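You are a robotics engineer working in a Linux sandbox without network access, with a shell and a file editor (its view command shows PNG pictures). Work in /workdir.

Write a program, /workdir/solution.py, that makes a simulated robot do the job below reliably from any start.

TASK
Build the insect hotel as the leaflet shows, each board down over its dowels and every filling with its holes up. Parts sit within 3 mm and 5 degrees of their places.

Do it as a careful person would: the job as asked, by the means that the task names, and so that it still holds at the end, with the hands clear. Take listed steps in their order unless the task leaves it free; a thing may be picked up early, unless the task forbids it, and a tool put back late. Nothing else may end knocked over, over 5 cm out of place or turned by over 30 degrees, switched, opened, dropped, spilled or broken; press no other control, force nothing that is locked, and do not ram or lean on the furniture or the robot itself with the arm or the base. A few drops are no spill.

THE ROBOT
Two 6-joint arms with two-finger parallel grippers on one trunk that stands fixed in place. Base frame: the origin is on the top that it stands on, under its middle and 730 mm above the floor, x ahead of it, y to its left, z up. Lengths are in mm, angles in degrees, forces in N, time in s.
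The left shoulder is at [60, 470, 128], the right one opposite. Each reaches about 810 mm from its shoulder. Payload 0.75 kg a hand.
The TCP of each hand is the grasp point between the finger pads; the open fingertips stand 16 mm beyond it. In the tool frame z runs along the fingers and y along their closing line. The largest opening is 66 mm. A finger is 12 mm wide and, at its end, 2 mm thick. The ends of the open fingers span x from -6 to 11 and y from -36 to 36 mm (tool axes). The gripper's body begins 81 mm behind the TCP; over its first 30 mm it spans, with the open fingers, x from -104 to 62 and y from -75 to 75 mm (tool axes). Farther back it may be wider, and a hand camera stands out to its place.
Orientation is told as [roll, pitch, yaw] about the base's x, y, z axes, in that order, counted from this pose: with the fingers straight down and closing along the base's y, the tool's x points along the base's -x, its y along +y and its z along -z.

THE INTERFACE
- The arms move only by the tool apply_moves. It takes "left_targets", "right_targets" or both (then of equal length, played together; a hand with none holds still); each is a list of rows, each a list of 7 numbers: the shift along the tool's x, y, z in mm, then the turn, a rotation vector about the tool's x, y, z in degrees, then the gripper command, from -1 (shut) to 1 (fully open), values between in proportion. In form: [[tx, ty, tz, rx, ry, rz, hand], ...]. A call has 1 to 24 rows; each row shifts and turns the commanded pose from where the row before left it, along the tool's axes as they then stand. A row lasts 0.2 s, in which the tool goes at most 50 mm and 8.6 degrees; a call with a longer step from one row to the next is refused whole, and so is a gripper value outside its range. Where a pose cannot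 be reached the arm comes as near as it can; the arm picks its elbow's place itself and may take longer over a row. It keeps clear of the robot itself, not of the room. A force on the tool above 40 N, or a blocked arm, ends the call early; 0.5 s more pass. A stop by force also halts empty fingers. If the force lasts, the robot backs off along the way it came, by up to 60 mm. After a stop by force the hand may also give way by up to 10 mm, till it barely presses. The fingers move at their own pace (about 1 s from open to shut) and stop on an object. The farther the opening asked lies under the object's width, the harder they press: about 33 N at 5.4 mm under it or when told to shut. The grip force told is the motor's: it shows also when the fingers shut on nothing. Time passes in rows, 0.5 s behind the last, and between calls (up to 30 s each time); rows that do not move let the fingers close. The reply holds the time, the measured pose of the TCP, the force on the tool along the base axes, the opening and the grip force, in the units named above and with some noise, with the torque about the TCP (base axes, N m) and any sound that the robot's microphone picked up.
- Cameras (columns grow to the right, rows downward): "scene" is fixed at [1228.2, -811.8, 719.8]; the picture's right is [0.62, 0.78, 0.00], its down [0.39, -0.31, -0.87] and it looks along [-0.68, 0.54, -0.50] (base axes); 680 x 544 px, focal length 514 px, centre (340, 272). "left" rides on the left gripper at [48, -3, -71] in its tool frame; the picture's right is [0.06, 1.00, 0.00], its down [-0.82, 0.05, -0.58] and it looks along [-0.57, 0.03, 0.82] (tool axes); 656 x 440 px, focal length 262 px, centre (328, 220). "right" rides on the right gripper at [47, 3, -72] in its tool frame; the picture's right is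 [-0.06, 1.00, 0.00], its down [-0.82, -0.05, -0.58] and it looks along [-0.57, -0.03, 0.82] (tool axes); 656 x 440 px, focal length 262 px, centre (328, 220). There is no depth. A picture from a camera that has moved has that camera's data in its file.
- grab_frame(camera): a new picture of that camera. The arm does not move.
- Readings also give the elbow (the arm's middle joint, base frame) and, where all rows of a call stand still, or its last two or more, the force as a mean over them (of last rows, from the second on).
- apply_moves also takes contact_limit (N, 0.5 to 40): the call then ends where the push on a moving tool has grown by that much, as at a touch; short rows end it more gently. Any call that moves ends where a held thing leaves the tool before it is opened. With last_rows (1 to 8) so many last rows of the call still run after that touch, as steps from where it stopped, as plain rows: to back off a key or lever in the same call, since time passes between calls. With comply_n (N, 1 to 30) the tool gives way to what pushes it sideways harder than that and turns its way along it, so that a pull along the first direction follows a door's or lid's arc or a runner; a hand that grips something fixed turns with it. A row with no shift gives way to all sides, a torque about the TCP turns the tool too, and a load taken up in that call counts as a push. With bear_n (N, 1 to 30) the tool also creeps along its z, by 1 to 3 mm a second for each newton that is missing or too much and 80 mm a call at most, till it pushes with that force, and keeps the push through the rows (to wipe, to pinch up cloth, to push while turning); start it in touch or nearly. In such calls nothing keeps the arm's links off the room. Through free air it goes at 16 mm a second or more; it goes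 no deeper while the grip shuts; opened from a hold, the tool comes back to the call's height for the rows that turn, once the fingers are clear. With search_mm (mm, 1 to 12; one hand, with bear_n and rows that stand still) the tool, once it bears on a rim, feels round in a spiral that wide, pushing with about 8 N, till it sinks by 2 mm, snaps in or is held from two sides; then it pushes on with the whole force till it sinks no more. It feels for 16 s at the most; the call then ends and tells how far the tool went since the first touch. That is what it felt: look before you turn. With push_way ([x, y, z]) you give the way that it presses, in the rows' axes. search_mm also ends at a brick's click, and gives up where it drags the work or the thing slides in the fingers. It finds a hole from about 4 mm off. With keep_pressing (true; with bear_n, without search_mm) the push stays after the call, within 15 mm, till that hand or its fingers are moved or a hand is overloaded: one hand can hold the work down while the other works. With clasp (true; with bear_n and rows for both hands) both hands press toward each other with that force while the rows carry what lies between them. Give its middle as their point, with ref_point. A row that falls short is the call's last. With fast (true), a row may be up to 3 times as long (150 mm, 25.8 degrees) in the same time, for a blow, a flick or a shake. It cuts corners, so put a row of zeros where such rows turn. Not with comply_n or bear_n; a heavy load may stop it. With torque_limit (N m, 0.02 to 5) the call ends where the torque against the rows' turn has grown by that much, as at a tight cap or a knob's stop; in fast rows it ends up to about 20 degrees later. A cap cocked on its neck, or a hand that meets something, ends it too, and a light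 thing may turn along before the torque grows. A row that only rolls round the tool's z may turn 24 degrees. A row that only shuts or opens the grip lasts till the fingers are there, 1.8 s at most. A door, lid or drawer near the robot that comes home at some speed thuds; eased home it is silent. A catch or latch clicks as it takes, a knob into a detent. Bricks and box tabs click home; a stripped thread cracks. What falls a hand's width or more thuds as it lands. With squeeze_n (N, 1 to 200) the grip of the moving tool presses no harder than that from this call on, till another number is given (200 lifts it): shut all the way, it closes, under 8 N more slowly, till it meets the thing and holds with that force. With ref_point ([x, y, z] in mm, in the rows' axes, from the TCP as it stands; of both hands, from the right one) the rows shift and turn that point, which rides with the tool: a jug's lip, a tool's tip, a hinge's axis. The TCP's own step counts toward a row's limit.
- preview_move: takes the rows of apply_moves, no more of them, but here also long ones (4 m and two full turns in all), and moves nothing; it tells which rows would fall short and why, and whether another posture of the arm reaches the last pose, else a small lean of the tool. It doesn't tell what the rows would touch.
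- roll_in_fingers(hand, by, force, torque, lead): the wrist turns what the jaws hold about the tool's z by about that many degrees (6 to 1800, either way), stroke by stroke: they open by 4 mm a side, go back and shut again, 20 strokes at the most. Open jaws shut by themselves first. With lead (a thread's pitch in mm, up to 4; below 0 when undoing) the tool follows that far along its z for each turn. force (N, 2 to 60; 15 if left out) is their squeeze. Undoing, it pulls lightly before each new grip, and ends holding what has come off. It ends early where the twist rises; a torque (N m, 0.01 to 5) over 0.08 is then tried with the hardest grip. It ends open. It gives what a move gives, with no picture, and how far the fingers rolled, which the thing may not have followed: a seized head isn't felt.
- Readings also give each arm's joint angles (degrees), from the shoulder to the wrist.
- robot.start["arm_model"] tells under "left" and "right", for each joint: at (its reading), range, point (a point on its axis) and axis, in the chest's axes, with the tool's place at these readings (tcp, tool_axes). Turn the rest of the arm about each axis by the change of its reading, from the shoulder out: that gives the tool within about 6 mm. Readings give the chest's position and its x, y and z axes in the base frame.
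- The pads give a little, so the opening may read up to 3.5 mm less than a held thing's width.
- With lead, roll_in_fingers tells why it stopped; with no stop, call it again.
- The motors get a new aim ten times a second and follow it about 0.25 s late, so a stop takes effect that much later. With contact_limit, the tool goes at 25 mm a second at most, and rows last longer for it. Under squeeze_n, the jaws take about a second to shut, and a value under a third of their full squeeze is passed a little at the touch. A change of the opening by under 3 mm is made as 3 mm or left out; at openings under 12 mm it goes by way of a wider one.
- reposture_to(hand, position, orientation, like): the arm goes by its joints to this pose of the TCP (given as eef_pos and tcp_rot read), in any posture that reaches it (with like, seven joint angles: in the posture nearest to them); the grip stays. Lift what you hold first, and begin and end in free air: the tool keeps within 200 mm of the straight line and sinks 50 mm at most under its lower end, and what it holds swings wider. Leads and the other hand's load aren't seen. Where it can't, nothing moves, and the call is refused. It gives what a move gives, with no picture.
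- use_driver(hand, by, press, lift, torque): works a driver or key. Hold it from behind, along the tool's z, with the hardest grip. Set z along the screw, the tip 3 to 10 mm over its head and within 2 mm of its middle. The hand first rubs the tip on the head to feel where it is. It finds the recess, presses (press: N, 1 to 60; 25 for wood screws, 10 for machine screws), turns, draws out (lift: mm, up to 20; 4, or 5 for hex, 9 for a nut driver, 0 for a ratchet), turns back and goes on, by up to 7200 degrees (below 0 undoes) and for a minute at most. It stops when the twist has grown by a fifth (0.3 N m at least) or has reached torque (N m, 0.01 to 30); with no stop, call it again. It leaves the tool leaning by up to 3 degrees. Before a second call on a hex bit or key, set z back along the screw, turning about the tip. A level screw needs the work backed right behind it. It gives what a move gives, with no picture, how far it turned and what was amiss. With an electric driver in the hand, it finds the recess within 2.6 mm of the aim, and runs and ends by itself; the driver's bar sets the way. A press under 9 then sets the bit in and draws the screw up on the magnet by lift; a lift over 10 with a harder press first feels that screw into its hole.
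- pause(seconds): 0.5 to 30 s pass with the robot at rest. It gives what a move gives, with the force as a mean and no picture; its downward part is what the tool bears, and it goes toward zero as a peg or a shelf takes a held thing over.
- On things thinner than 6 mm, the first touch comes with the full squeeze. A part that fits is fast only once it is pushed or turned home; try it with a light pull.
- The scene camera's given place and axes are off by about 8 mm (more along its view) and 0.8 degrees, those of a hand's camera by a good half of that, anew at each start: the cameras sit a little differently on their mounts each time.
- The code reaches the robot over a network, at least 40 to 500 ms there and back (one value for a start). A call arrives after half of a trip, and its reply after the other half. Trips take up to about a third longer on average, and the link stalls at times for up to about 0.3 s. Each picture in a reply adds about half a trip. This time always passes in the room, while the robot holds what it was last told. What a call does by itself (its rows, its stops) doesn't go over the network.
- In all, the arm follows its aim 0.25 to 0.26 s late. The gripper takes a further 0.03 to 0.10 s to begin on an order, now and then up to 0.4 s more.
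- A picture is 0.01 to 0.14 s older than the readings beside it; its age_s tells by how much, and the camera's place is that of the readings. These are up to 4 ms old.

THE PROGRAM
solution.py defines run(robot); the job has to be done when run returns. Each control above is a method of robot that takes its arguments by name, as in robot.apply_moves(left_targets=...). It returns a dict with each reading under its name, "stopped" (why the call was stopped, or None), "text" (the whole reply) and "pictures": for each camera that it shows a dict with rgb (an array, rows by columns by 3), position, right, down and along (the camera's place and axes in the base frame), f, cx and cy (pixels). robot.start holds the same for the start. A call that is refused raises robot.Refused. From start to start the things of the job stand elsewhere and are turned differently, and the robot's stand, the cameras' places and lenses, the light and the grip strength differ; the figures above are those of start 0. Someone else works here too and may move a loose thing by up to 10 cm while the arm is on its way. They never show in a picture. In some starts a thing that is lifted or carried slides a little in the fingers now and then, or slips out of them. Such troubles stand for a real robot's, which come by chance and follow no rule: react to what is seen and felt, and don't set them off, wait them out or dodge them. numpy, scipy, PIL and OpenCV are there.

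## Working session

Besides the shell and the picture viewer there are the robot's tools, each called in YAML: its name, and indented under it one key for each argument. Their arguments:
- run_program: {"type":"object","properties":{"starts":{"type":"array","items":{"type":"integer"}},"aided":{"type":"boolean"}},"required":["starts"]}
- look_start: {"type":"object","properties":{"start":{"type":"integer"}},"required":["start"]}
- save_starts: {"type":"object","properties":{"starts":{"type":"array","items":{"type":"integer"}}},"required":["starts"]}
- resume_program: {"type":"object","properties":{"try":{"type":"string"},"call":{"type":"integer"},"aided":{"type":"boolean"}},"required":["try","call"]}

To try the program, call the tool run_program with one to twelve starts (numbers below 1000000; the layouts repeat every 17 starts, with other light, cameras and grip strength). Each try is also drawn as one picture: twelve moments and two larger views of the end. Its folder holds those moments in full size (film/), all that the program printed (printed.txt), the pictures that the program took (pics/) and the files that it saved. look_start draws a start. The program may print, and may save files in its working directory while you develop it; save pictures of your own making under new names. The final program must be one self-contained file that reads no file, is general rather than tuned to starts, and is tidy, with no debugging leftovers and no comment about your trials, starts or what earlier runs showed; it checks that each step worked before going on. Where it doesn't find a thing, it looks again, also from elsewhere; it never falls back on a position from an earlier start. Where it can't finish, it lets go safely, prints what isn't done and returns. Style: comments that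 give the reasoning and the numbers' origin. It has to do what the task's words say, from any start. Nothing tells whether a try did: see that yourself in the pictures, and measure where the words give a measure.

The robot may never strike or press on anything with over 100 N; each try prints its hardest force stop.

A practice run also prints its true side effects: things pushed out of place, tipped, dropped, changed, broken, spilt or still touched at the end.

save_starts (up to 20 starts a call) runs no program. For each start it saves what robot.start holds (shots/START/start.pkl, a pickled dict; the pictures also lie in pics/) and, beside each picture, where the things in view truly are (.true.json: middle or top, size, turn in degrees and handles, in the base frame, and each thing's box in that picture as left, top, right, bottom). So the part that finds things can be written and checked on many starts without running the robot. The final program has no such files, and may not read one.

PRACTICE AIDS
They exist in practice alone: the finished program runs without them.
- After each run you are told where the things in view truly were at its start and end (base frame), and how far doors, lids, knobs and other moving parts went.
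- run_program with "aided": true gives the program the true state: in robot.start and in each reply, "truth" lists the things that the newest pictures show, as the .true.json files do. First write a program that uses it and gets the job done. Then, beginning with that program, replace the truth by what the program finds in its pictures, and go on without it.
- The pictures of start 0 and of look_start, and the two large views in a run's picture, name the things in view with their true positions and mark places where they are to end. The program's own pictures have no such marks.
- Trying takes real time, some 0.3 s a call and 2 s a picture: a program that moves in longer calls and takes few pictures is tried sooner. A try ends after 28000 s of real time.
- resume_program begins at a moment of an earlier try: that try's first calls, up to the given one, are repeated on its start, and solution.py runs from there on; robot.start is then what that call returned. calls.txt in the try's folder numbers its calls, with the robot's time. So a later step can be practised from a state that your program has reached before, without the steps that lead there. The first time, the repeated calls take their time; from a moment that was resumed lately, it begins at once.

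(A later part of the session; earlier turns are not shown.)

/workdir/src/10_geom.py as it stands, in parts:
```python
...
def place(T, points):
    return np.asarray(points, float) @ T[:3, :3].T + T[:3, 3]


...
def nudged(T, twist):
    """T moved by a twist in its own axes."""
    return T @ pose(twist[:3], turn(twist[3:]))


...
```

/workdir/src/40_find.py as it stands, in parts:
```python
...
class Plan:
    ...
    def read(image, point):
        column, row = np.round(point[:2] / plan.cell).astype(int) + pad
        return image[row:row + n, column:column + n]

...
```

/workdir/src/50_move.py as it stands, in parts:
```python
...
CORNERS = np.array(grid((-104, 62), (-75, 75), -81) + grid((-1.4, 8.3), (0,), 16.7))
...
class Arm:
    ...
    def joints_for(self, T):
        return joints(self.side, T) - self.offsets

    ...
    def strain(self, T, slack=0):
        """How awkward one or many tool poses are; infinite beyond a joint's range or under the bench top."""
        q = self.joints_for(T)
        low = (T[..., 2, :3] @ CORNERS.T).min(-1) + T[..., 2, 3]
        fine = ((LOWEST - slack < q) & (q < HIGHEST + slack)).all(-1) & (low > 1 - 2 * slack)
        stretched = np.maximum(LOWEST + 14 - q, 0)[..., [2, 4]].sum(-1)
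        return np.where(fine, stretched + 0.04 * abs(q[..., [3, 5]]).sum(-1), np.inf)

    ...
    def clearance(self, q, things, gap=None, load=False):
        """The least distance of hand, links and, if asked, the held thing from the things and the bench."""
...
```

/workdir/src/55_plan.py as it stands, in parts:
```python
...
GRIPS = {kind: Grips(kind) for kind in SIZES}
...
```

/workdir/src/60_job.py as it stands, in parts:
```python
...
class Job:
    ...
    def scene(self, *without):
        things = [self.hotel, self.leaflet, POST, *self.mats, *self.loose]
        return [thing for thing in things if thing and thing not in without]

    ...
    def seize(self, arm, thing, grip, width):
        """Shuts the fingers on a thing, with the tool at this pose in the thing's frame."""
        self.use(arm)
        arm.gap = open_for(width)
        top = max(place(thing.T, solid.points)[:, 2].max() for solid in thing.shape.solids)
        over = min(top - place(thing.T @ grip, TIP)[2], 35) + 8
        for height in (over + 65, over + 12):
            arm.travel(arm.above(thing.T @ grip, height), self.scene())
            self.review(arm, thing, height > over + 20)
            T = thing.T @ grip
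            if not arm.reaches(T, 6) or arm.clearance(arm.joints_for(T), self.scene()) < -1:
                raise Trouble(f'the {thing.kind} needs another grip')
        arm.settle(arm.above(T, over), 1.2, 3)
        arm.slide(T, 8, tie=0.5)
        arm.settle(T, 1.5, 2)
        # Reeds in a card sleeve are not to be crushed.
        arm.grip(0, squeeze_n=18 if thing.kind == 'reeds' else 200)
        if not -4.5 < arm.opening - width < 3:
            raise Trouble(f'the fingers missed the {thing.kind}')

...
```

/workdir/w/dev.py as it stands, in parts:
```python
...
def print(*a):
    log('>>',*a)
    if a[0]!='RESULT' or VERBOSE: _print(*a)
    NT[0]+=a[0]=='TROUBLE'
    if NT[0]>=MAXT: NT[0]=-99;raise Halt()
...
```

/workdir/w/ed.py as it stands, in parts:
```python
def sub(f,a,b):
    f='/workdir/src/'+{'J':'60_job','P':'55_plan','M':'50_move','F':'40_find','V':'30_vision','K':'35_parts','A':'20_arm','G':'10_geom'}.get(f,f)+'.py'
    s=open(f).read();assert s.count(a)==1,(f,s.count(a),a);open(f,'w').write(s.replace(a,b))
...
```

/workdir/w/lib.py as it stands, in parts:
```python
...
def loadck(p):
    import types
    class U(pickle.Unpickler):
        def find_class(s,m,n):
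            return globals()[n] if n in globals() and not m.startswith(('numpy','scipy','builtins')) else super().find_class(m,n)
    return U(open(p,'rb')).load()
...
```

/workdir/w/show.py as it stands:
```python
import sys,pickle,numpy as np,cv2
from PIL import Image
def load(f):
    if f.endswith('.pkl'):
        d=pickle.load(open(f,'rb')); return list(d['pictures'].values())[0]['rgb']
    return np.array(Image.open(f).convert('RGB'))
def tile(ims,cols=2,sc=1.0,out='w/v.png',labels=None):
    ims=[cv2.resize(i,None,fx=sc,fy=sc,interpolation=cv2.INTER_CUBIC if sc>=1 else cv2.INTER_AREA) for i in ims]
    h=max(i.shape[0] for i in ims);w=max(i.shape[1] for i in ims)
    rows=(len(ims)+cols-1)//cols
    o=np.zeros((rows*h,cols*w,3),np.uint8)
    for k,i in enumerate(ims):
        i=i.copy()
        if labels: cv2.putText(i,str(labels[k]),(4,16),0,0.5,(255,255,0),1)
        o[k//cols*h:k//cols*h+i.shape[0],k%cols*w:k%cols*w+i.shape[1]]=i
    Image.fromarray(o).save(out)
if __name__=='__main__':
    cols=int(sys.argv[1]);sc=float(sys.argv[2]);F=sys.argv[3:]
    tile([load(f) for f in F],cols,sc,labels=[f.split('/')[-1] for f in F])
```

```bash
cd /workdir; cat src/40_find.py; cat w/dev.py w/e5.py w/mk.sh w/ed.py
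```

```text
# ---------------------------------------------------------------------------------------------
# Finding things anywhere: the pictures are laid flat at the height of a thing's top, where that
# top has its true outline and the same place in all of them.
# ---------------------------------------------------------------------------------------------

class Plan:
    """A square patch of the bench as a grid; columns run along x and rows along y."""

    def __init__(self, centre, span, cell):
        self.cell, self.corner = cell, np.array(centre[:2], float) - span
        steps = np.arange(0, 2 * span, cell)
        self.xy = np.dstack(np.meshgrid(steps, steps)) + self.corner

    def tints(self, view, z):
        uv, depth = view.project(np.dstack([self.xy, np.full(self.xy.shape[:2], z)]))
        return tint(sample(view.rgb, uv)) - np.float32(view.balance), view.shows(uv, depth)

    def cells(self, xy):
        return (np.asarray(xy)[..., :2] - self.corner) / self.cell


def colour_cast(view, centre):
    """The commonest colour around the work, nearest to that of wood, is the bench's."""
    tints, seen = Plan(centre, 350, 4).tints(view, 0)
    tints, mode = tints[seen], PAINT['bench']
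    for width in [0.12] * 4 + [0.04] * 8:
        weights = np.exp(-0.5 * (norm(tints[:, :2] - mode[:2], axis=1) / width)**2) + 1e-12
        mode = np.average(tints, 0, weights)
    return mode - PAINT['bench']


def evidence(plan, views, stance, ground):
    """Maps of how surely each cell has the colour of this top, and an edge of it facing each of 16 ways."""
    paint, z, inside, edges, count = stance.tint, ground + stance.height, 0, 0, 0.5
    # A flat top is lit better than what lies beside it; the other tops are darker than the bench.
    light = 20 if stance.kind not in ROUND or paint[2] > PAINT['bench'][2] else -10
    ways = circle(1, 16).astype(np.float32)
    for view in views:
        tints, seen = plan.tints(view, z)
        seen = cv2.erode(seen.astype(np.uint8), np.ones((3, 3))).astype(np.float32)
        distance = unlike(cv2.GaussianBlur(tints, (0, 0), 0.7), paint)
        field = cv2.GaussianBlur(light * tints[..., 2] - np.minimum(distance, 4), (0, 0), 0.8)
        slope = np.dstack([cv2.Sobel(field, cv2.CV_32F, *d) for d in ((1, 0), (0, 1))]) / -8
        size = norm(slope, axis=2, keepdims=True) + 1e-6
        edges = edges + seen[..., None] * np.minimum(size / 0.3, 1) * np.maximum(slope @ ways.T / size, 0)**6
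        inside = inside + seen * np.exp(-0.5 * (distance / 1.5)**2)
        count = count + seen
    return inside / count, np.moveaxis(edges / count[..., None], 2, 0).copy()


def spot(plan, maps, stance, most):
    """The best matches of a stance's outline in the maps: (score, x, y, yaw)."""
    pad = int(norm(stance.outline, axis=1).max() / plan.cell) + 2
    inside, edges = np.pad(maps[0], pad), np.pad(maps[1], ((0, 0), (pad, pad), (pad, pad)))
    n = len(plan.xy)

    def read(image, point):
        column, row = np.round(point[:2] / plan.cell).astype(int) + pad
        return image[row:row + n, column:column + n]

    corners = np.c_[stance.outline, np.zeros(len(stance.outline))]
    sides = list(zip(corners, np.roll(corners, -1, 0)))
    best, best_yaw = np.zeros((n, n)), np.zeros((n, n))
    for yaw in np.arange(0, stance.period, 100 / pad):
        R, rim, fill = rot('z', yaw), 0, 0
        for a, b in sides:
            # All sides weigh alike, so that a board's short ends tell its length.
            marks = strokes(R @ a, R @ b, max(norm(b - a) / 6, 5))
            facing = edges[round((bearing(marks[0][1]) - 90) / 22.5) % 16]
            rim = rim + sum(read(facing, p) for p, _ in marks) / len(marks)
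            fill = fill + read(inside, R @ (0.35 * a + 0.35 * b)) + read(inside, R @ (0.45 * a + 0.1 * b))
        score = rim * fill / (2 * len(sides)**2)
        best_yaw[score > best] = yaw
        best = np.maximum(best, score)
    peaks = np.argwhere((best == cv2.dilate(best, np.ones((7, 7)))) & (best > 0.04))
    found = [(best[r, c], *plan.xy[r, c], best_yaw[r, c]) for r, c in peaks]
    return sorted(found, reverse=True)[:most]


def stamped(plan, votes, outline, yaws):
    """The poses, best first, at which an outline has the most votes inside and the fewest around it."""
    outline = np.pad(outline, ((0, 0), (0, 1)))
    middle, found = outline.mean(0), []
    half = int(norm(outline - middle, axis=1).max() / plan.cell) + 5
    for yaw in yaws:
        R, stamp = rot('z', yaw), np.zeros((2 * half + 1,) * 2, np.uint8)
        cv2.fillPoly(stamp, [(((outline - middle) @ R.T)[:, :2] / plan.cell + half).round().astype(np.int32)], 1)
        score = cv2.filter2D(votes, -1, 2.0 * stamp - cv2.dilate(stamp, np.ones((9, 9))), borderType=cv2.BORDER_CONSTANT)
        row, column = np.unravel_index(score.argmax(), score.shape)
        found.append((score.max(), flat(*plan.xy[row, column] - (R @ middle)[:2], yaw)))
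    peaks = [f for i, f in enumerate(found) if f[0] >= max(found[i - 1][0], found[(i + 1) % len(found)][0])]
    return [T for _, T in sorted(peaks, key=lambda f: -f[0])]


def find_base(view, centre):
    """The back board in a single picture whose camera may be some degrees off."""
    plan = Plan(centre, 330, 5)
    tints, seen = plan.tints(view, THICK)
    brown = (unlike(tints, 'back') < 1.6) & (tints[..., 2] < PAINT['bench'][2] - 0.08)
    fits = [Fit(Thing(BARE, T), [view], [], (30, 30, 30, 4, 4, 8), (14, 10, 6, 4, 2.5, 2))
            for T in stamped(plan, seen * (2.0 * brown - 1), BASE_OUTLINE, range(0, 360, 6))[:3]]
    return max(fits, key=lambda fit: fit.share * min(fit.count, 150))


def mat_votes(plan, views):
    """For each cell, from -1 where it shows the bench to 1 where it shows a blue-grey mat."""
    blue = bench = 0
    for view in views:
        tints, seen = plan.tints(view, MAT)
        blue = blue + (seen & (unlike(tints, 'mat') < 2.2) & (tints[..., 2] < PAINT['bench'][2]))
        bench = bench + (seen & (unlike(tints, 'bench') < 1.5))
    return (2 * blue - bench) / np.maximum(2 * blue + bench, 1)


def spot_mats(views, centre):
    """Roughly where the two mats lie, from the robot's right to its left."""
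    plan = Plan(centre, 560, 5)
    share = np.maximum(mat_votes(plan, views), 0)
    for view in views:
        # The boards hide much of their mat, so the green of the roof boards counts for it too.
        tints, seen = plan.tints(view, 40)
        share += 3 / len(views) * (seen & (unlike(tints, 'green') < 2.2))
    share = cv2.GaussianBlur(share, (0, 0), 20)
    share[norm(plan.xy - centre[:2], axis=2) > 450] = 0
    places = []
    for _ in range(2):
        places.append(np.r_[plan.xy[np.unravel_index(share.argmax(), share.shape)], 0])
        share[norm(plan.xy - places[-1][:2], axis=2) < 350] = -1
    return sorted(places, key=lambda p: p[1])


def find_mat(views, centre, outline):
    plan = Plan(centre, 300, 4)
    mat = Thing(Shape([prism(outline, 0, MAT, 'mat', step=8)]),
                stamped(plan, mat_votes(plan, views), outline, range(0, 180, 3))[0], 'mat')
    fit = Fit(mat, views, [], (6, 6, 0.1, 0.01, 0.01, 3), (10, 6, 4))
    mat.T = fit.T
    return mat if fit.share > 0.15 else None


def fit_fingers(picture, mount, gap):
    """How the camera truly sits on the tool, from the outline of the fingers."""
    high = pose(1000 * Z)
    view, fingers = View(picture, high @ mount), Thing(finger_edges(gap), high)
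    points, _, across, change = view.marks(fingers, [])
    light = cv2.GaussianBlur(tint(view.rgb)[..., 2], (0, 0), 2.5)
    slope = np.dstack([cv2.Sobel(light, cv2.CV_32F, *d) for d in ((1, 0), (0, 1))])
    sideways = np.arange(-10, 10.1, 0.8)
    shifts = np.stack(np.meshgrid(sideways, sideways, np.arange(-20, 21, 2)), -1).reshape(-1, 3) @ mount[:3, :3].T
    uv = view.project(place(high, points) + shifts[:, None])[0]
    score = np.clip((sample(slope, uv) * across).sum(2) * np.sign(change[:, 2]), -0.15, 0.15).mean(1)
    fingers.T = shifted(high, shifts[score.argmax()])
    fit = Fit(fingers, [view], [], (5, 5, 5, 0.4, 0.4, 0.4), (6, 4, 2.5), prior=high)
    fit.T = inv(view.T) @ fit.T
    return fit


def whitener(info, shift, angle):
    """Scales a twist to units of its error, given a fit's information and what the model leaves out."""
    covariance = inv(info + 1e-4 * np.eye(6)) + np.diag(np.repeat([shift, angle], 3)**2)
    return inv(np.linalg.cholesky(covariance))


def calibrate(arms, sightings, hotel):
    """Sets the arms' joint offsets and camera mounts so that all sightings of the hotel agree.

    A sighting is (arm, joint readings, the hotel's pose in the camera's frame, information).
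    Returns the hotel's pose and each sighting's misfit in units of its error.
    """
    scales = [whitener(info, 0.5, 0.12) for *_, info in sightings]
    finger_scales = [whitener(arm.fingers.info, 0.1, 0.02) for arm in arms]

    def unpack(x):
        for arm, part in zip(arms, x[3:].reshape(-1, 12)):
            arm.offsets, arm.mount = part[:6], nudged(MOUNT[arm.side], part[6:])
        return flat(*x[:3])

    def misfits(x):
        T = unpack(x)
        rows = [scale @ offset(seen, inv(arm.pose_at(q) @ arm.mount) @ T)
                for (arm, q, seen, _), scale in zip(sightings, scales)]
        rows += [scale @ offset(arm.fingers.T, inv(arm.mount)) for arm, scale in zip(arms, finger_scales)]
        # The readings are some degrees off, the mounts some millimetres and tenths of a degree.
        return np.r_[np.ravel(rows), (x[3:].reshape(-1, 12) / ([2] * 6 + [2.6, 2.6, 5] + [0.35] * 3)).ravel()]

    x = np.r_[hotel[:2, 3], bearing(hotel[:, 0]),
              np.ravel([np.r_[arm.offsets, offset(MOUNT[arm.side], arm.mount)] for arm in arms])]
    x = least_squares(misfits, x, loss='soft_l1', f_scale=2, max_nfev=25).x
    return unpack(x), misfits(x)[:6 * len(sightings)].reshape(-1, 6)


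def overlap(a, b):
    """How far two things reach into each other."""
    def core(thing):
        solid = thing.shape.solids[0]
        return place(thing.T, np.concatenate([solid.centre + k * (solid.edges[::3, 0] - solid.centre) for k in (0.5, 1)]))
    if norm(a.T[:2, 3] - b.T[:2, 3]) > 260:
        return -100.0
    return max(depth_in([a], core(b)).max(), depth_in([b], core(a)).max())


class Reading:
    """One explanation of what stands at a place, judged in each picture by its edges and its holes."""

    def __init__(self, kind, T, views, others):
        self.thing = thing = Thing(SHAPES[kind], T, kind)
        lean = 1.5 if kind in BOARDS else 5
        thing.T = Fit(thing, views, others, (4, 4, 3, lean, lean, 4), (5, 3, 2)).T
        # The cameras' places are a little off, each in its own way.
        fits = [Fit(thing, [view], others, (1, 1, 1, 0.3, 0.3, 0.3), (3, 2)) for view in views]
        found = np.concatenate([fit.found for fit in fits])
        self.count = sum(fit.count for fit in fits)
        self.share = len(found) / max(self.count, 1)
        self.holes = np.concatenate([view.holes(thing, others) for view in views])
        # From afar holes are easily missed, so one that shows outweighs three that don't.
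        self.worth = 2 * len(found) - self.count + 13 * self.holes.sum() - 3 * len(self.holes)
        # Boards of a kind differ in nothing but their length, so both ends have to show.
        self.whole = all((found[:, 0] * end > 0.45 * SIZES[kind][0]).sum() > 3 for end in (1, -1)) or kind not in BOARDS
        foot = place(thing.T, thing.shape.solids[0].points)[:, 2].min()
        self.good = self.share > 0.6 and self.count > 25 and self.whole and -6 < foot < MAT + 7


def readings(stance, T, views, others):
    """The best explanation by a stance: any way round, and if need be leaning, as on a mat's edge."""
    def best(poses):
        return max((Reading(stance.kind, P, views, others) for P in poses), key=lambda reading: reading.worth)
    reading = best([T @ stance.rests[0]])
    if stance.upright and stance.kind not in BOARDS and 0.3 < reading.share < 0.85:
        top = place(T, stance.height * Z)
        leaning = best([twisted(T, np.r_[0, 0, 0, T[:3, :2] @ way, ], top) for way in circle(14, 4)])
        reading = max(reading, leaning, key=lambda r: r.worth)
    if reading.share > 0.35 and len(SHAPES[stance.kind].holes) and not (len(reading.holes) and reading.holes.all()):
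        base = reading.thing.T @ inv(stance.rests[0])
        reading = max(reading, best([base @ rest for rest in stance.rests]), key=lambda r: r.worth)
    return reading


def survey(views, wanted, known, centre, span, stances=STANCES):
    """Finds up to wanted[kind] parts of each kind that are not among the known things."""
    plan, maps, guesses = Plan(centre, span, 2), {}, []
    mats = [thing for thing in known if thing.kind == 'mat']
    solid = [thing for thing in known if thing.kind != 'mat']
    for stance in stances:
        for ground in (0, MAT) if wanted.get(stance.kind) else ():
            key = tuple(stance.tint), ground + stance.height
            if key not in maps:
                maps[key] = evidence(plan, views, stance, ground)
            for score, x, y, yaw in spot(plan, maps[key], stance, 8):
                on_mat = depth_in(mats, [(x, y, MAT / 2)])[0] > 0 or depth_in(mats, place(
                    flat(x, y, yaw), np.c_[stance.outline, [MAT / 2] * len(stance.outline)])).mean() > 0
                if not mats or on_mat == (ground > 0):
                    T = flat(x, y, yaw, ground)
                    guesses.append((score, stance, T, Thing(SHAPES[stance.kind], T @ stance.rests[0])))
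    guesses.sort(key=lambda guess: -guess[0])
    found = []
    while guesses:
        # The best guess competes with those that would take its place.
        first = guesses[0]
        rivals = [g for g in guesses if g[0] > 0.5 * first[0] and overlap(g[3], first[3]) > 4][:5]
        guesses = [g for g in guesses[1:] if all(g is not rival for rival in rivals)]
        options = [readings(stance, T, views, found + known) for _, stance, T, _ in rivals]
        options = [r for r in options if r.good and all(overlap(r.thing, other) < 2.5 for other in found + solid)]
        if options:
            reading = max(options, key=lambda r: r.worth)
            found.append(reading.thing)
            reading.thing.score = (first[0], reading.share, reading.count, reading.worth)
            guesses = [g for g in guesses if overlap(g[3], reading.thing) < 4]
        if all(sum(thing.kind == kind for thing in found) >= n for kind, n in wanted.items()):
            break
    return found


def find_leaflet(views, centre):
    """The pose that puts the leaflet's white margin on white, and the bench around it on wood."""
    margin = [y * Y + 10 * LEAN for y in np.linspace(-200, 200, 9)] + [y * Y + 285 * LEAN for y in (-130, 0, 130)]
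    margin += [y * Y + h * LEAN for y in (-200, 200) for h in (40, 90, 150, 220, 280)]
    around = [y * Y + 12 * X for y in np.linspace(-200, 200, 9)]
    around += [y * Y + h * LEAN for y in (-225, 225) for h in (0, 20, 50)]
    tests = []
    for view in views:
        tints = cv2.GaussianBlur(tint(view.rgb), (0, 0), 1.5) - view.balance
        white = (unlike(tints, 'card') < 2.2) & (tints[..., 2] > PAINT['bench'][2] - 0.12)
        sign = cv2.GaussianBlur(np.float32(white) - (unlike(tints, 'bench') < 1.5), (0, 0), 2)
        tests += [(view, margin, sign), (view, around, -sign)]
    grid = np.pad(Plan(centre, 300, 12).xy.reshape(-1, 1, 2), ((0, 0), (0, 0), (0, 1)))
    found = []
    for yaw in range(-90, 91, 3):
        score = 0
        for view, points, sign in tests:
            uv, depth = view.project(grid + place(flat(0, 0, yaw), points))
            score = score + (sample(sign, uv) * view.shows(uv, depth)).sum(1)
        found.append((score.max(), flat(*grid[score.argmax(), 0, :2], yaw)))
    score, T = max(found, key=lambda f: f[0])
    return Thing(LEAFLET, T, 'leaflet') if score > 15 else None


def refit(thing, views, others, spread, radii=(10, 6, 3, 2), doubt=0.0):
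    """Fits a thing where it is expected; if that fails, from guesses around that place too."""
    best = Fit(thing, views, others, spread, radii, doubt=doubt)
    others = [o for o in others if o is not thing]
    for times in (1.5, 3):
        if best.share > 0.6:
            break
        for twist in np.r_[np.diag(spread), -np.diag(spread)] * times:
            if abs(twist).max() >= 2:
                fit = Fit(Thing(thing.shape, nudged(thing.T, twist)), views, others, spread, radii, doubt=doubt)
                if fit.share * min(fit.count, best.count + 5) > (best.share + 0.03) * best.count:
                    best = fit
    return best


def hunt(thing, view, others):
    """Fits a large thing that may have been pushed some way across the bench."""
    others = [o for o in others if o is not thing]
    tints = cv2.GaussianBlur(tint(view.rgb), (0, 0), 2)
    shifts = np.pad(Plan((0, 0), 130, 5).xy.reshape(-1, 1, 2), ((0, 0), (0, 0), (0, 1)))
    found = []
    for yaw in range(-60, 61, 4):
        T = twisted(thing.T, np.r_[0, 0, 0, 0, 0, yaw], place(thing.T, thing.shape.solids[0].centre))
        points, _, across, change = (part[::3] for part in view.marks(Thing(thing.shape, T), []))
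        uv, depth = view.project(place(T, points) + shifts)
        if len(points):
            step = ((sample(tints, uv + 3 * across) - sample(tints, uv - 3 * across)) * unit(change)).sum(2)
            score = (np.clip(step, -0.15, 0.15) * view.shows(uv, depth)).sum(1)
            found.append((score.max(), shifted(T, shifts[score.argmax(), 0])))
    guesses = [thing.T] + [T for _, T in sorted(found, key=lambda f: -f[0])[:4]]
    fits = [Fit(Thing(thing.shape, T), [view], others, (8, 8, 3, 0.7, 0.7, 4), (10, 6, 3, 2)) for T in guesses]
    return max(fits, key=lambda fit: fit.share * min(fit.count, 150))

# ===== dev harness =====
import pickle,sys,types,os,time
np.set_printoptions(suppress=True,precision=1,linewidth=190)
_m=types.ModuleType(__name__);_m.__dict__.update(globals());sys.modules[__name__]=_m
LOG=None
def log(*a):
    global LOG
    if LOG is None: LOG=open('log.txt','w',buffering=1)
    _print(f'[{Spy.n} {Spy.t:.0f}s]',*a,file=LOG)
_print=print
NT=[0]
def print(*a):
    log('>>',*a)
    if a[0]!='RESULT' or VERBOSE: _print(*a)
    NT[0]+=a[0]=='TROUBLE'
    if NT[0]>=MAXT: NT[0]=-99;raise Halt()
class Halt(Exception): pass
VERBOSE=True
class Spy:
    n=0;t=0;last=None
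    def __init__(s,r): s.r=r;s.start=r.start;s.Refused=r.Refused
    def __getattr__(s,name):
        def f(**k):
            Spy.last=r=getattr(s.r,name)(**k);Spy.n+=1;Spy.t=r.get('clock',Spy.t)
            extra=[l for l in r['text'].split('\n') if not l.startswith(('left_','right_','clock','chest','taken')) and 'joints allow' not in l]
            if r.get('stopped') or extra: log('TEXT',r.get('stopped'),extra)
            return r
        return f
    def __reduce__(s): return (int,())
_m.Spy=Spy
def overlay(v,things,others=()):
    im=np.clip(v.rgb,0,255).astype('u1').copy()
    for t in things:
        P,uv,ac,ch=v.marks(t,[o for o in [*things,*others] if o is not t])
        if len(P):
            d,ok=v.seek(uv,ac,ch,2,0.4*(t.kind in ROUND))
            for u,g in zip(uv,ok&(abs(d)<1)): cv2.circle(im,tuple((u*16).round().astype(int)),12,(0,255,0) if g else (255,0,255),-1,cv2.LINE_AA,4)
    return im
_refit=refit;_k=[0]
def refit(thing,views,others,spread,*a,**k):
    f=_refit(thing,views,others,spread,*a,**k);_k[0]+=1;name=f'{Spy.n:04d}_{_k[0]%10}'
    log('fit',name,thing.kind,offset(thing.T,f.T),f.count,round(f.share,2))
    os.makedirs('ov',exist_ok=True);cv2.imwrite(f'ov/{name}.jpg',overlay(views[-1],[Thing(thing.shape,f.T,thing.kind)],[o for o in others if o is not thing])[...,::-1])
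    return f
_follow=Arm.follow
def follow(s,path,*a,**k):
    r=_follow(s,path,*a,**k);log(s.side[0],sys._getframe(1).f_code.co_name,len(path),s.T[:3,3].round(),'err',twist_to(s.pose_at(path[-1]),s.T),'dq',(100*(s.q-path[-1])).round().astype(int),'F',s.force,'op',s.opening,r or '');return r
Arm.follow=follow
SHOTS=[]
_view=Arm.view
def _snap(s,_o=Arm.snap):
    r=_o(s);SHOTS.append((Spy.n,s.side,r[1].copy(),r[2],s.pose_at(r[1]),s.mount.copy(),s.balance.copy()));pickle.dump(SHOTS,open('shots.pk','wb'));return r
Arm.snap=_snap
_sink=Arm.sink
def sink(s,depth,*a):
    T=s.T;r=_sink(s,depth,*a);log(s.side[0],'sink',round(depth,1),r,twist_to(T,s.T),'F',s.force);return r
Arm.sink=sink
_grip=Arm.grip
def grip(s,gap,**k): _grip(s,gap,**k);log(s.side[0],'grip',round(gap,1),s.opening)
Arm.grip=grip
_persist=Job.persist
def persist(s,step):
    log('STEP',step.__name__,len(s.built));_persist(s,step);save(s)
    if len(s.built)>=globals().get('UPTO',99): raise Trouble('UPTO')
Job.persist=persist
_take=Job.take
def take(s,arm,part,g,k):
    G=GRIPS[part.kind];log('TAKE',part.kind,part.T[:3,3],part.T[:3,2],'grip',g,place(G.T[g],TIP),'way',(part.T@G.T[g])[:3,2],'skew',SKEWS[k],'fam',G.family[g]);_take(s,arm,part,g,k)
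Job.take=take
_aim=Job.aim
def aim(s,arm,*a):
    r=_aim(s,arm,*a);kind,goal=GOALS[s.todo[0]];P=inv(s.hotel.T)@arm.T@arm.held.T
    log('AIM foot',P[:3,3]-goal[:3,3],'up',np.degrees(P[:2,2]),'yaw',round(wrap(bearing(P[:,0])-bearing(goal[:,0]),90),1),'max',round(r,1));return r
Job.aim=aim
def save(job):
    pickle.dump(job,open(f'ck{Spy.n:04d}.pk','wb'));log('CHECKPOINT',Spy.n)
def start(robot):
    spy=Spy(robot);_m.__dict__.update(globals());sys.modules[__name__]=_m
    if robot.start.get('clock',9)<0.1 and len(robot.start.get('pictures',{}))==3: return Job(spy),True
    job=pickle.load(open(RESUME,'rb'));job.robot=job.left.robot=job.right.robot=spy;Spy.n=int(RESUME[-7:-3])
    if not hasattr(job,'todo'): job.todo=list(range(len(job.built),18))
    return job,False
def run(robot):
    job,new=start(robot)
    try:
        if new:
            job.prepare();job.explore();save(job);print(len(job.loose),dict(job.missing(SIZES)),len(job.mats))
        job.build();job.persist(job.return_leaflet);job.park(job.left);job.park(job.right)
    except (Trouble,Halt) as e: print('END',e)
#!/bin/bash
# mk.sh experiment.py [checkpoint] [upto]
cd /workdir; cat src/*.py w/dev.py $1 > solution.py; echo "RESUME='/workdir/$2';UPTO=${3:-99};MAXT=${4:-2}" >> solution.py; python3 -m py_compile solution.py && echo ok
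def sub(f,a,b):
    f='/workdir/src/'+{'J':'60_job','P':'55_plan','M':'50_move','F':'40_find','V':'30_vision','K':'35_parts','A':'20_arm','G':'10_geom'}.get(f,f)+'.py'
    s=open(f).read();assert s.count(a)==1,(f,s.count(a),a);open(f,'w').write(s.replace(a,b))
def between(f,a,b,new):
    f='/workdir/src/'+{'J':'60_job','P':'55_plan','M':'50_move','F':'40_find','V':'30_vision','K':'35_parts','A':'20_arm','G':'10_geom'}.get(f,f)+'.py'
    s=open(f).read();assert s.count(a)==1,(f,s.count(a),a);i=s.index(a);j=s.index(b,i+1) if b else len(s);open(f,'w').write(s[:i]+new+s[j:])
```

```bash
cd /workdir; cat w/lib.py; cat w/m1.py; cat w/mall.sh; ls runs/024_start1 runs/024_start1/ov | tail -30; python3 w/show.py 2 1 runs/024_start1/ov/0747_3.jpg runs/024_start1/ov/0749_4.jpg
```

```text
import sys,pickle,glob,time; sys.path.insert(0,'/workdir/w')
for f in sorted(glob.glob('/workdir/src/*.py')): exec(compile(open(f).read(),f,'exec'))
import show
np.set_printoptions(suppress=True,precision=2,linewidth=170)
def overlay(v,things,others=(),gam=1.0):
    im=np.clip(255*(v.rgb/255)**gam,0,255).astype('u1').copy();im[v.hidden>0]//=2
    for t in things:
        P,uv,ac,ch=v.marks(t,[o for o in [*things,*others] if o is not t])
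        if len(P):
            d,ok=v.seek(uv,ac,ch,2)
            for u,g in zip(uv,ok&(abs(d)<1)): cv2.circle(im,tuple((u*16).round().astype(int)),12,(0,255,0) if g else (255,0,255),-1,cv2.LINE_AA,4)
    return im
import json,os
from PIL import Image
class Spy: pass
def loadck(p):
    import types
    class U(pickle.Unpickler):
        def find_class(s,m,n):
            return globals()[n] if n in globals() and not m.startswith(('numpy','scipy','builtins')) else super().find_class(m,n)
    return U(open(p,'rb')).load()
def runviews(d,job=None):
    S=pickle.load(open(d+'/shots.pk','rb'));P=sorted(f for f in glob.glob(d+'/pics/*.png') if 'scene' not in f and '/000_' not in f)[-len(S):]
    out={}
    for (n,side,q,op,T,mount,bal),f in zip(S,P):
        j=json.load(open(f[:-3]+'json'));pic=dict(rgb=np.array(Image.open(f).convert('RGB')),f=j.get('f',261.7),cx=328,cy=220)
        if job: a=getattr(job,side);T=a.pose_at(q);mount=a.mount;bal=a.balance
        v=View(pic,T@mount,bal)
        for hull in FINGER_HULLS:
            for p in both_fingers(hull,op): v.hide(place(T,p))
        v.side=side;v.tool=T;v.opening=op;out[n]=v
    return out
def truth(s):
    L=json.load(open(f'/workdir/shots/{s%17}/pics/000_scene.true.json'));return L if isinstance(L,list) else L['things']
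BW={'side':2,'cross':2,'divider':2,'ceiling':1,'long roof':1,'short roof':1};FW=dict(block=2,brick=2,reeds=4,log=1)
def tell(found,s):
    L=truth(s)
    for t in found:
        c=place(t.T,SIZES[t.kind][2]/2*Z);m=min(L,key=lambda l:norm(l['centre']-c));d=c-m['centre']
        print(f"  {t.kind:10s}",c.round(),'tilt',round(np.degrees(np.arccos(t.T[2,2]))),np.round(t.score,2),(m['name'],d.round().tolist(),m['tilt']) if norm(d)<30 else '-')
LAY=[0,1,2,3,4,6,7,8,9,10,11,12,13,14,15,16]
def rundir(s): return f"/workdir/runs/{'014' if s<9 else '015'}_start{s}"
def layout(s): return loadck(sorted(glob.glob(rundir(s)+'/ck*.pk'))[-1])
def topdown(job,extra=(),sc=0.36):
    im=np.full((int(900*sc),int(1150*sc),3),235,'u1');px=lambda p:(np.c_[575-p[:,1],800-p[:,0]]*sc).round().astype('i4')
    col=lambda t:tuple(int(c) for c in (lambda g:(np.exp(g+t[0]),np.exp(g),np.exp(g-t[1])))(t[2]/0.3))
    for t in [*job.mats,job.leaflet,POST,job.hotel,*job.loose]:
        if t:
          for so in t.shape.solids: h=cv2.convexHull(px(place(t.T,so.points)));cv2.fillConvexPoly(im,h,col(so.tints[np.argmax(so.planes[:,2])]));cv2.polylines(im,[h],True,(0,0,0))
    for P,c in extra: cv2.polylines(im,[px(np.array(P))],True,c)
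    for sh in SHOULDER.values(): cv2.circle(im,tuple(px(sh[None])[0]),int(100*sc),(0,0,0));cv2.circle(im,tuple(px(sh[None])[0]),int(575*sc),(150,150,255))
    return im
# offline planning mock
exec(open('/workdir/w/lib.py').read())
def fresh(s):
    job=layout(s);job.arm=job.right;job.lost=job.leaflet_home=None;job.failures=0;job.todo=list(range(18));job.leaflet.shape=LEAFLET;job.hotel.shape=BARE
    V=runviews(rundir(s),job);job.mats=[find_mat([V[n] for n in V if job.n[k]<n<=job.n[k+1]],job.places[k],(RACK,TRAY)[k]) for k in (0,1)]
    job.loose=[t for t in job.loose if t.kind not in BOARDS or t.T[2,2]>.9]
    for t in job.loose:
        t.shape=SHAPES[t.kind]
        if t.T[2,2]<-.9: t.T=t.T@pose(50*Z,rot('X',180))
    if job.missing(['cross']):
        roof=[t for t in job.loose if t.kind=='short roof'][0];job.loose.append(Thing(SHAPES['cross'],shifted(roof.T,42*roof.T[:3,1]*np.sign(roof.T[0,1])),'cross'))
    if job.missing(['side']):
        roof=[t for t in job.loose if t.kind=='long roof'][0];job.loose.append(Thing(SHAPES['side'],shifted(roof.T,-42*roof.T[:3,1]*np.sign(roof.T[0,1])),'side'))
    job.places.append(job.middle());job.measure_bench()
    return job
class Stop(Exception): pass
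def mock(s):
    job=fresh(s);out=[];extra=[];t0=time.time();im0=job.hotel.T.copy(),job.leaflet.T.copy();loose0=[Thing(t.shape,t.T,t.kind) for t in job.loose]
    def seize(arm,thing,grip,width):
        import inspect;L=inspect.currentframe().f_back.f_locals;path=L['path'][:L['length']];thing.T=path[-1]
        out.append(f"<{thing.kind[0].upper()}{arm.side[0]} {L['length']}/{len(L['path'])} t{np.degrees(np.arccos(-grip[2,2])):.0f} w{width:.0f}>")
        extra.append((place(thing.T,np.pad(BASE_OUTLINE if thing is job.hotel else FOOTPRINT,((0,0),(0,1)))),(255,0,0) if len(job.built)<9 else (0,140,0)));raise Stop(L['length']==len(L['path']))
    job.seize=seize;drag=job.drag
    def d(*a):
        try: drag(*a)
        except Stop as e: return e.args[0]
    job.drag=d
    def take(arm,part,g,k):
        job.loose.remove(part);job.p=part;G=GRIPS[part.kind];out.append(f"{part.kind[:2]}{np.degrees(np.arccos(-(part.T@G.T[g])[2,2])):.0f}"+(f"/{SKEWS[k]}" if k else ''))
    def insert(arm,goal): job.p.T=goal;job.built.append(job.p);job.todo.pop(0);job.hotel.shape=hotel_shape(job.built)
    def set_down(arm,T): job.p.T=T;job.loose.append(job.p);out[-1]+='~'
    def find(kind): job.p=Thing(SHAPES[kind],None,kind);insert(None,GOALS[job.todo[0]][1]);out.append('(none)');raise Stop()
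    job.take,job.insert,job.set_down,job.find=take,insert,set_down,find
    stage=-1
    try:
      for _ in range(40):
        n=len(job.built)
        if n==len(GOALS): break
        try:
            if n in (0,1,9) and stage<n:
                stage=n
                while n==9 and not job.clear_leaflet(): pass
                while not job.bring_hotel(): pass
            job.advance()
        except Stop: pass
        except Trouble as e:
            out.append('!!'+str(e));k=GOALS[n][0];job.p=[t for t in job.loose if t.kind==k][0];job.loose.remove(job.p);insert(None,GOALS[n][1])
      while not job.return_leaflet(): pass
    except Trouble as e: out.append('!!'+str(e))
    print(s,round(time.time()-t0),' '.join(out),flush=True)
    job.hotel.T,job.leaflet.T=im0;job.hotel.shape=BARE;job.loose=loose0
    cv2.imwrite(f'/tmp/m{s}.png',topdown(job,extra+[(job.bench[[0,1,3,2]],(200,0,200))])[...,::-1])
if __name__=='__main__':
    for s in map(int,sys.argv[1:]): mock(s)
export OMP_NUM_THREADS=1 OPENBLAS_NUM_THREADS=1; cd /workdir; (python3 w/m1.py 0 1 2 3 4 6 7 8 > /tmp/a.txt 2>&1 & python3 w/m1.py 9 10 11 12 13 14 15 16 > /tmp/b.txt 2>&1; wait); cat /tmp/a.txt /tmp/b.txt
pics
printed.txt
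shots.pk
solution.py

runs/024_start1/ov:
0689_1.jpg
0691_2.jpg
0697_3.jpg
0697_4.jpg
0699_5.jpg
0699_6.jpg
0706_7.jpg
0706_8.jpg
0713_9.jpg
0715_0.jpg
0715_1.jpg
0717_2.jpg
0719_3.jpg
0726_4.jpg
0726_5.jpg
0728_6.jpg
0728_7.jpg
0735_8.jpg
0735_9.jpg
0742_0.jpg
0744_1.jpg
0744_2.jpg
0747_3.jpg
0749_4.jpg
```

View /workdir/w/v.png

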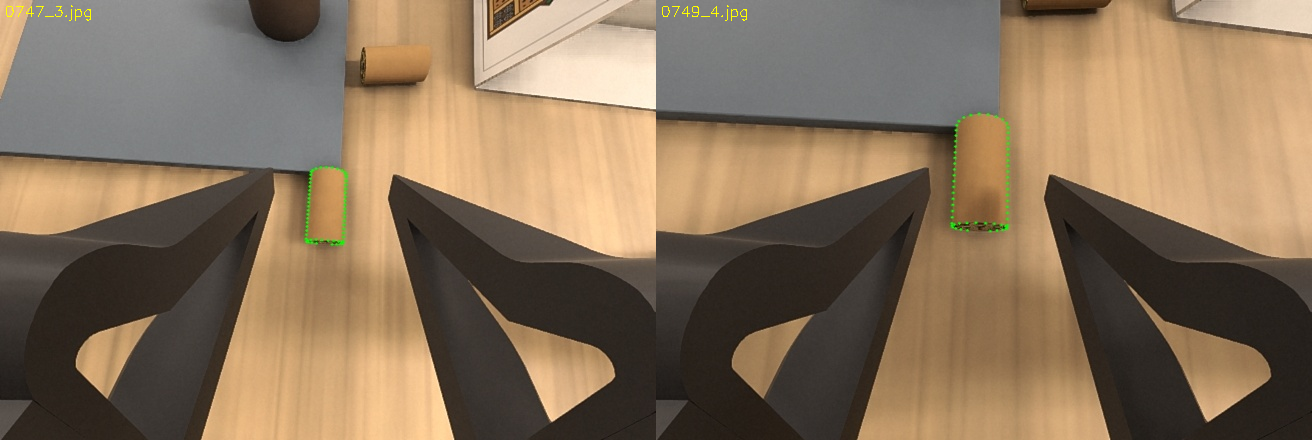

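```bash
cd /workdir; cat > /tmp/a.py <<'E'
exec(open('/workdir/w/lib.py').read())
job=loadck('runs/024_start1/ck0744.pk');arm=job.left
for p in job.loose: print(p.kind,p.T[:3,3],p.T[:3,2],p.T[:3,0])
part=[p for p in job.loose if p.kind=='reeds' and abs(p.T[0,3]-392)<3][0]
G=GRIPS['reeds'];g=1557
for tw in ([0]*6,[1.8,-1.8,-1.5,1,-0.2,0.6]):
    T=nudged(part.T,np.array(tw,float))@G.T[g]
    print(nudged(part.T,np.array(tw,float))[:3,3],arm.joints_for(T),arm.strain(T,6),arm.clearance(arm.joints_for(T),job.scene(),42),(place(T,CORNERS))[:,2], T[:3,2])
E
python3 /tmp/a.py; python3 w/show.py 1 1 runs/024_start1/film/*11*.png 2>&1 | tail -1; ls runs/024_start1/film
```

```text
log [434.4  221.12  12.5 ] [-0.01  0.    1.  ] [1.   0.09 0.01]
reeds [320.55 261.55  10.24] [0.99 0.14 0.01] [-0.14  0.99  0.01]
reeds [392.38 362.61  13.65] [-0.01  1.    0.01] [-1.   -0.01  0.  ]
[392.38 362.61  13.65] [ 14.42  18.24 121.89 -50.2   61.94 -46.95] 3.8859836827722085 4.79038070382296 [  4.79   4.98 121.47 121.67   7.51  14.33] [ 0.   -0.7  -0.71]
[390.59 361.1   11.84] [ 14.58  19.14 121.85 -50.72  62.58 -46.31] 3.88116908018427 -1.0330366097364703 [ -1.03   0.73 117.69 119.45   4.95  11.89] [-0.01 -0.72 -0.7 ]
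00_948s.png
01_998s.png
02_998s.png
03_1052s.png
04_1052s.png
05_1109s.png
06_1109s.png
07_1167s.png
08_1167s.png
09_1232s.png
10_1232s.png
11_1289s.png
```

```bash
cd /workdir; python3 - <<'E'
exec(open('w/ed.py').read())
sub('J',"arm.clearance(arm.joints_for(T), self.scene()) < -1:","arm.clearance(arm.joints_for(T), self.scene()) < -2.5:")
E
w/mk.sh w/e5.py runs/024_start1/ck0744.pk 99 3
```

```text
ok
```

resume_program:
  try: "024_start1"
  call: 744

```text
start 1: the program ran to its end; ended at 1496 s after 114 calls; force stops 0; side effects: none; picture: runs/025_start1/film.png
truly, at the start (base frame, mm): hotel back board middle [515.0, -78.0, 12.0], turned 85.0 degrees; hotel side board middle [573.0, -426.0, 37.0], turned 88.0 degrees; hotel side board middle [405.0, -420.0, 37.0], turned 88.0 degrees; hotel cross board middle [489.0, -423.0, 37.0], turned 88.0 degrees; hotel cross board middle [657.0, -429.0, 37.0], turned 88.0 degrees; hotel divider middle [596.0, -294.0, 37.0], turned 88.0 degrees; hotel divider middle [486.0, -290.0, 37.0], turned 88.0 degrees; hotel ceiling board middle [531.0, -424.0, 37.0], turned 88.0 degrees; long roof board middle [447.0, -421.0, 41.0], turned 88.0 degrees; short roof board middle [615.0, -427.0, 41.0], turned 88.0 degrees; drilled nest block middle [538.0, 75.0, 31.0], turned 101.0 degrees; drilled nest block middle [542.0, 331.0, 34.0], turned 97.0 degrees; clay nest brick middle [646.0, 347.0, 34.0], turned -156.0 degrees; clay nest brick middle [623.0, 264.0, 34.0], turned 150.0 degrees; reed bundle middle [352.0, 261.0, 13.0], turned -83.0 degrees; reed bundle middle [546.0, 160.0, 34.0], turned -97.0 degrees
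truly, at the end (base frame, mm): hotel back board middle [405.0, -75.0, 12.0], turned 120.0 degrees; hotel side board middle [416.0, 8.0, 40.0], turned 30.0 degrees; hotel side board middle [483.0, -106.0, 40.0], turned 30.0 degrees; hotel cross board middle [501.0, -19.0, 40.0], turned 120.0 degrees; hotel cross board middle [444.0, -52.0, 40.0], turned 121.0 degrees; hotel divider middle [415.0, -69.0, 40.0], turned 30.0 degrees; hotel divider middle [473.0, -36.0, 40.0], turned 31.0 degrees; hotel ceiling board middle [387.0, -86.0, 40.0], turned 120.0 degrees; long roof board middle [369.0, -145.0, 44.0], turned -15.0 degrees; short roof board middle [328.0, -67.0, 44.0], turned 75.0 degrees; drilled nest block middle [490.0, -65.0, 37.0], turned 120.0 degrees; drilled nest block middle [398.0, -40.0, 37.0], turned 30.0 degrees; clay nest brick middle [420.0, -104.0, 37.0], turned 120.0 degrees; clay nest brick middle [444.0, -92.0, 37.0], turned 120.0 degrees; reed bundle middle [437.0, -2.0, 37.0], turned 62.0 degrees; reed bundle middle [475.0, -12.0, 37.0], turned -113.0 degrees
RESULT reeds [-1.1  0.   0.  -0.1  1.2  0. ] 0.17784493275890156
RESULT reeds [-0.6 -0.5 -0.6  0.3  0.5  0.1] -0.5402183455562763
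RESULT log [ 0.9 -2.3  1.   0.   1.2  0.3] 1.323841709281595
```

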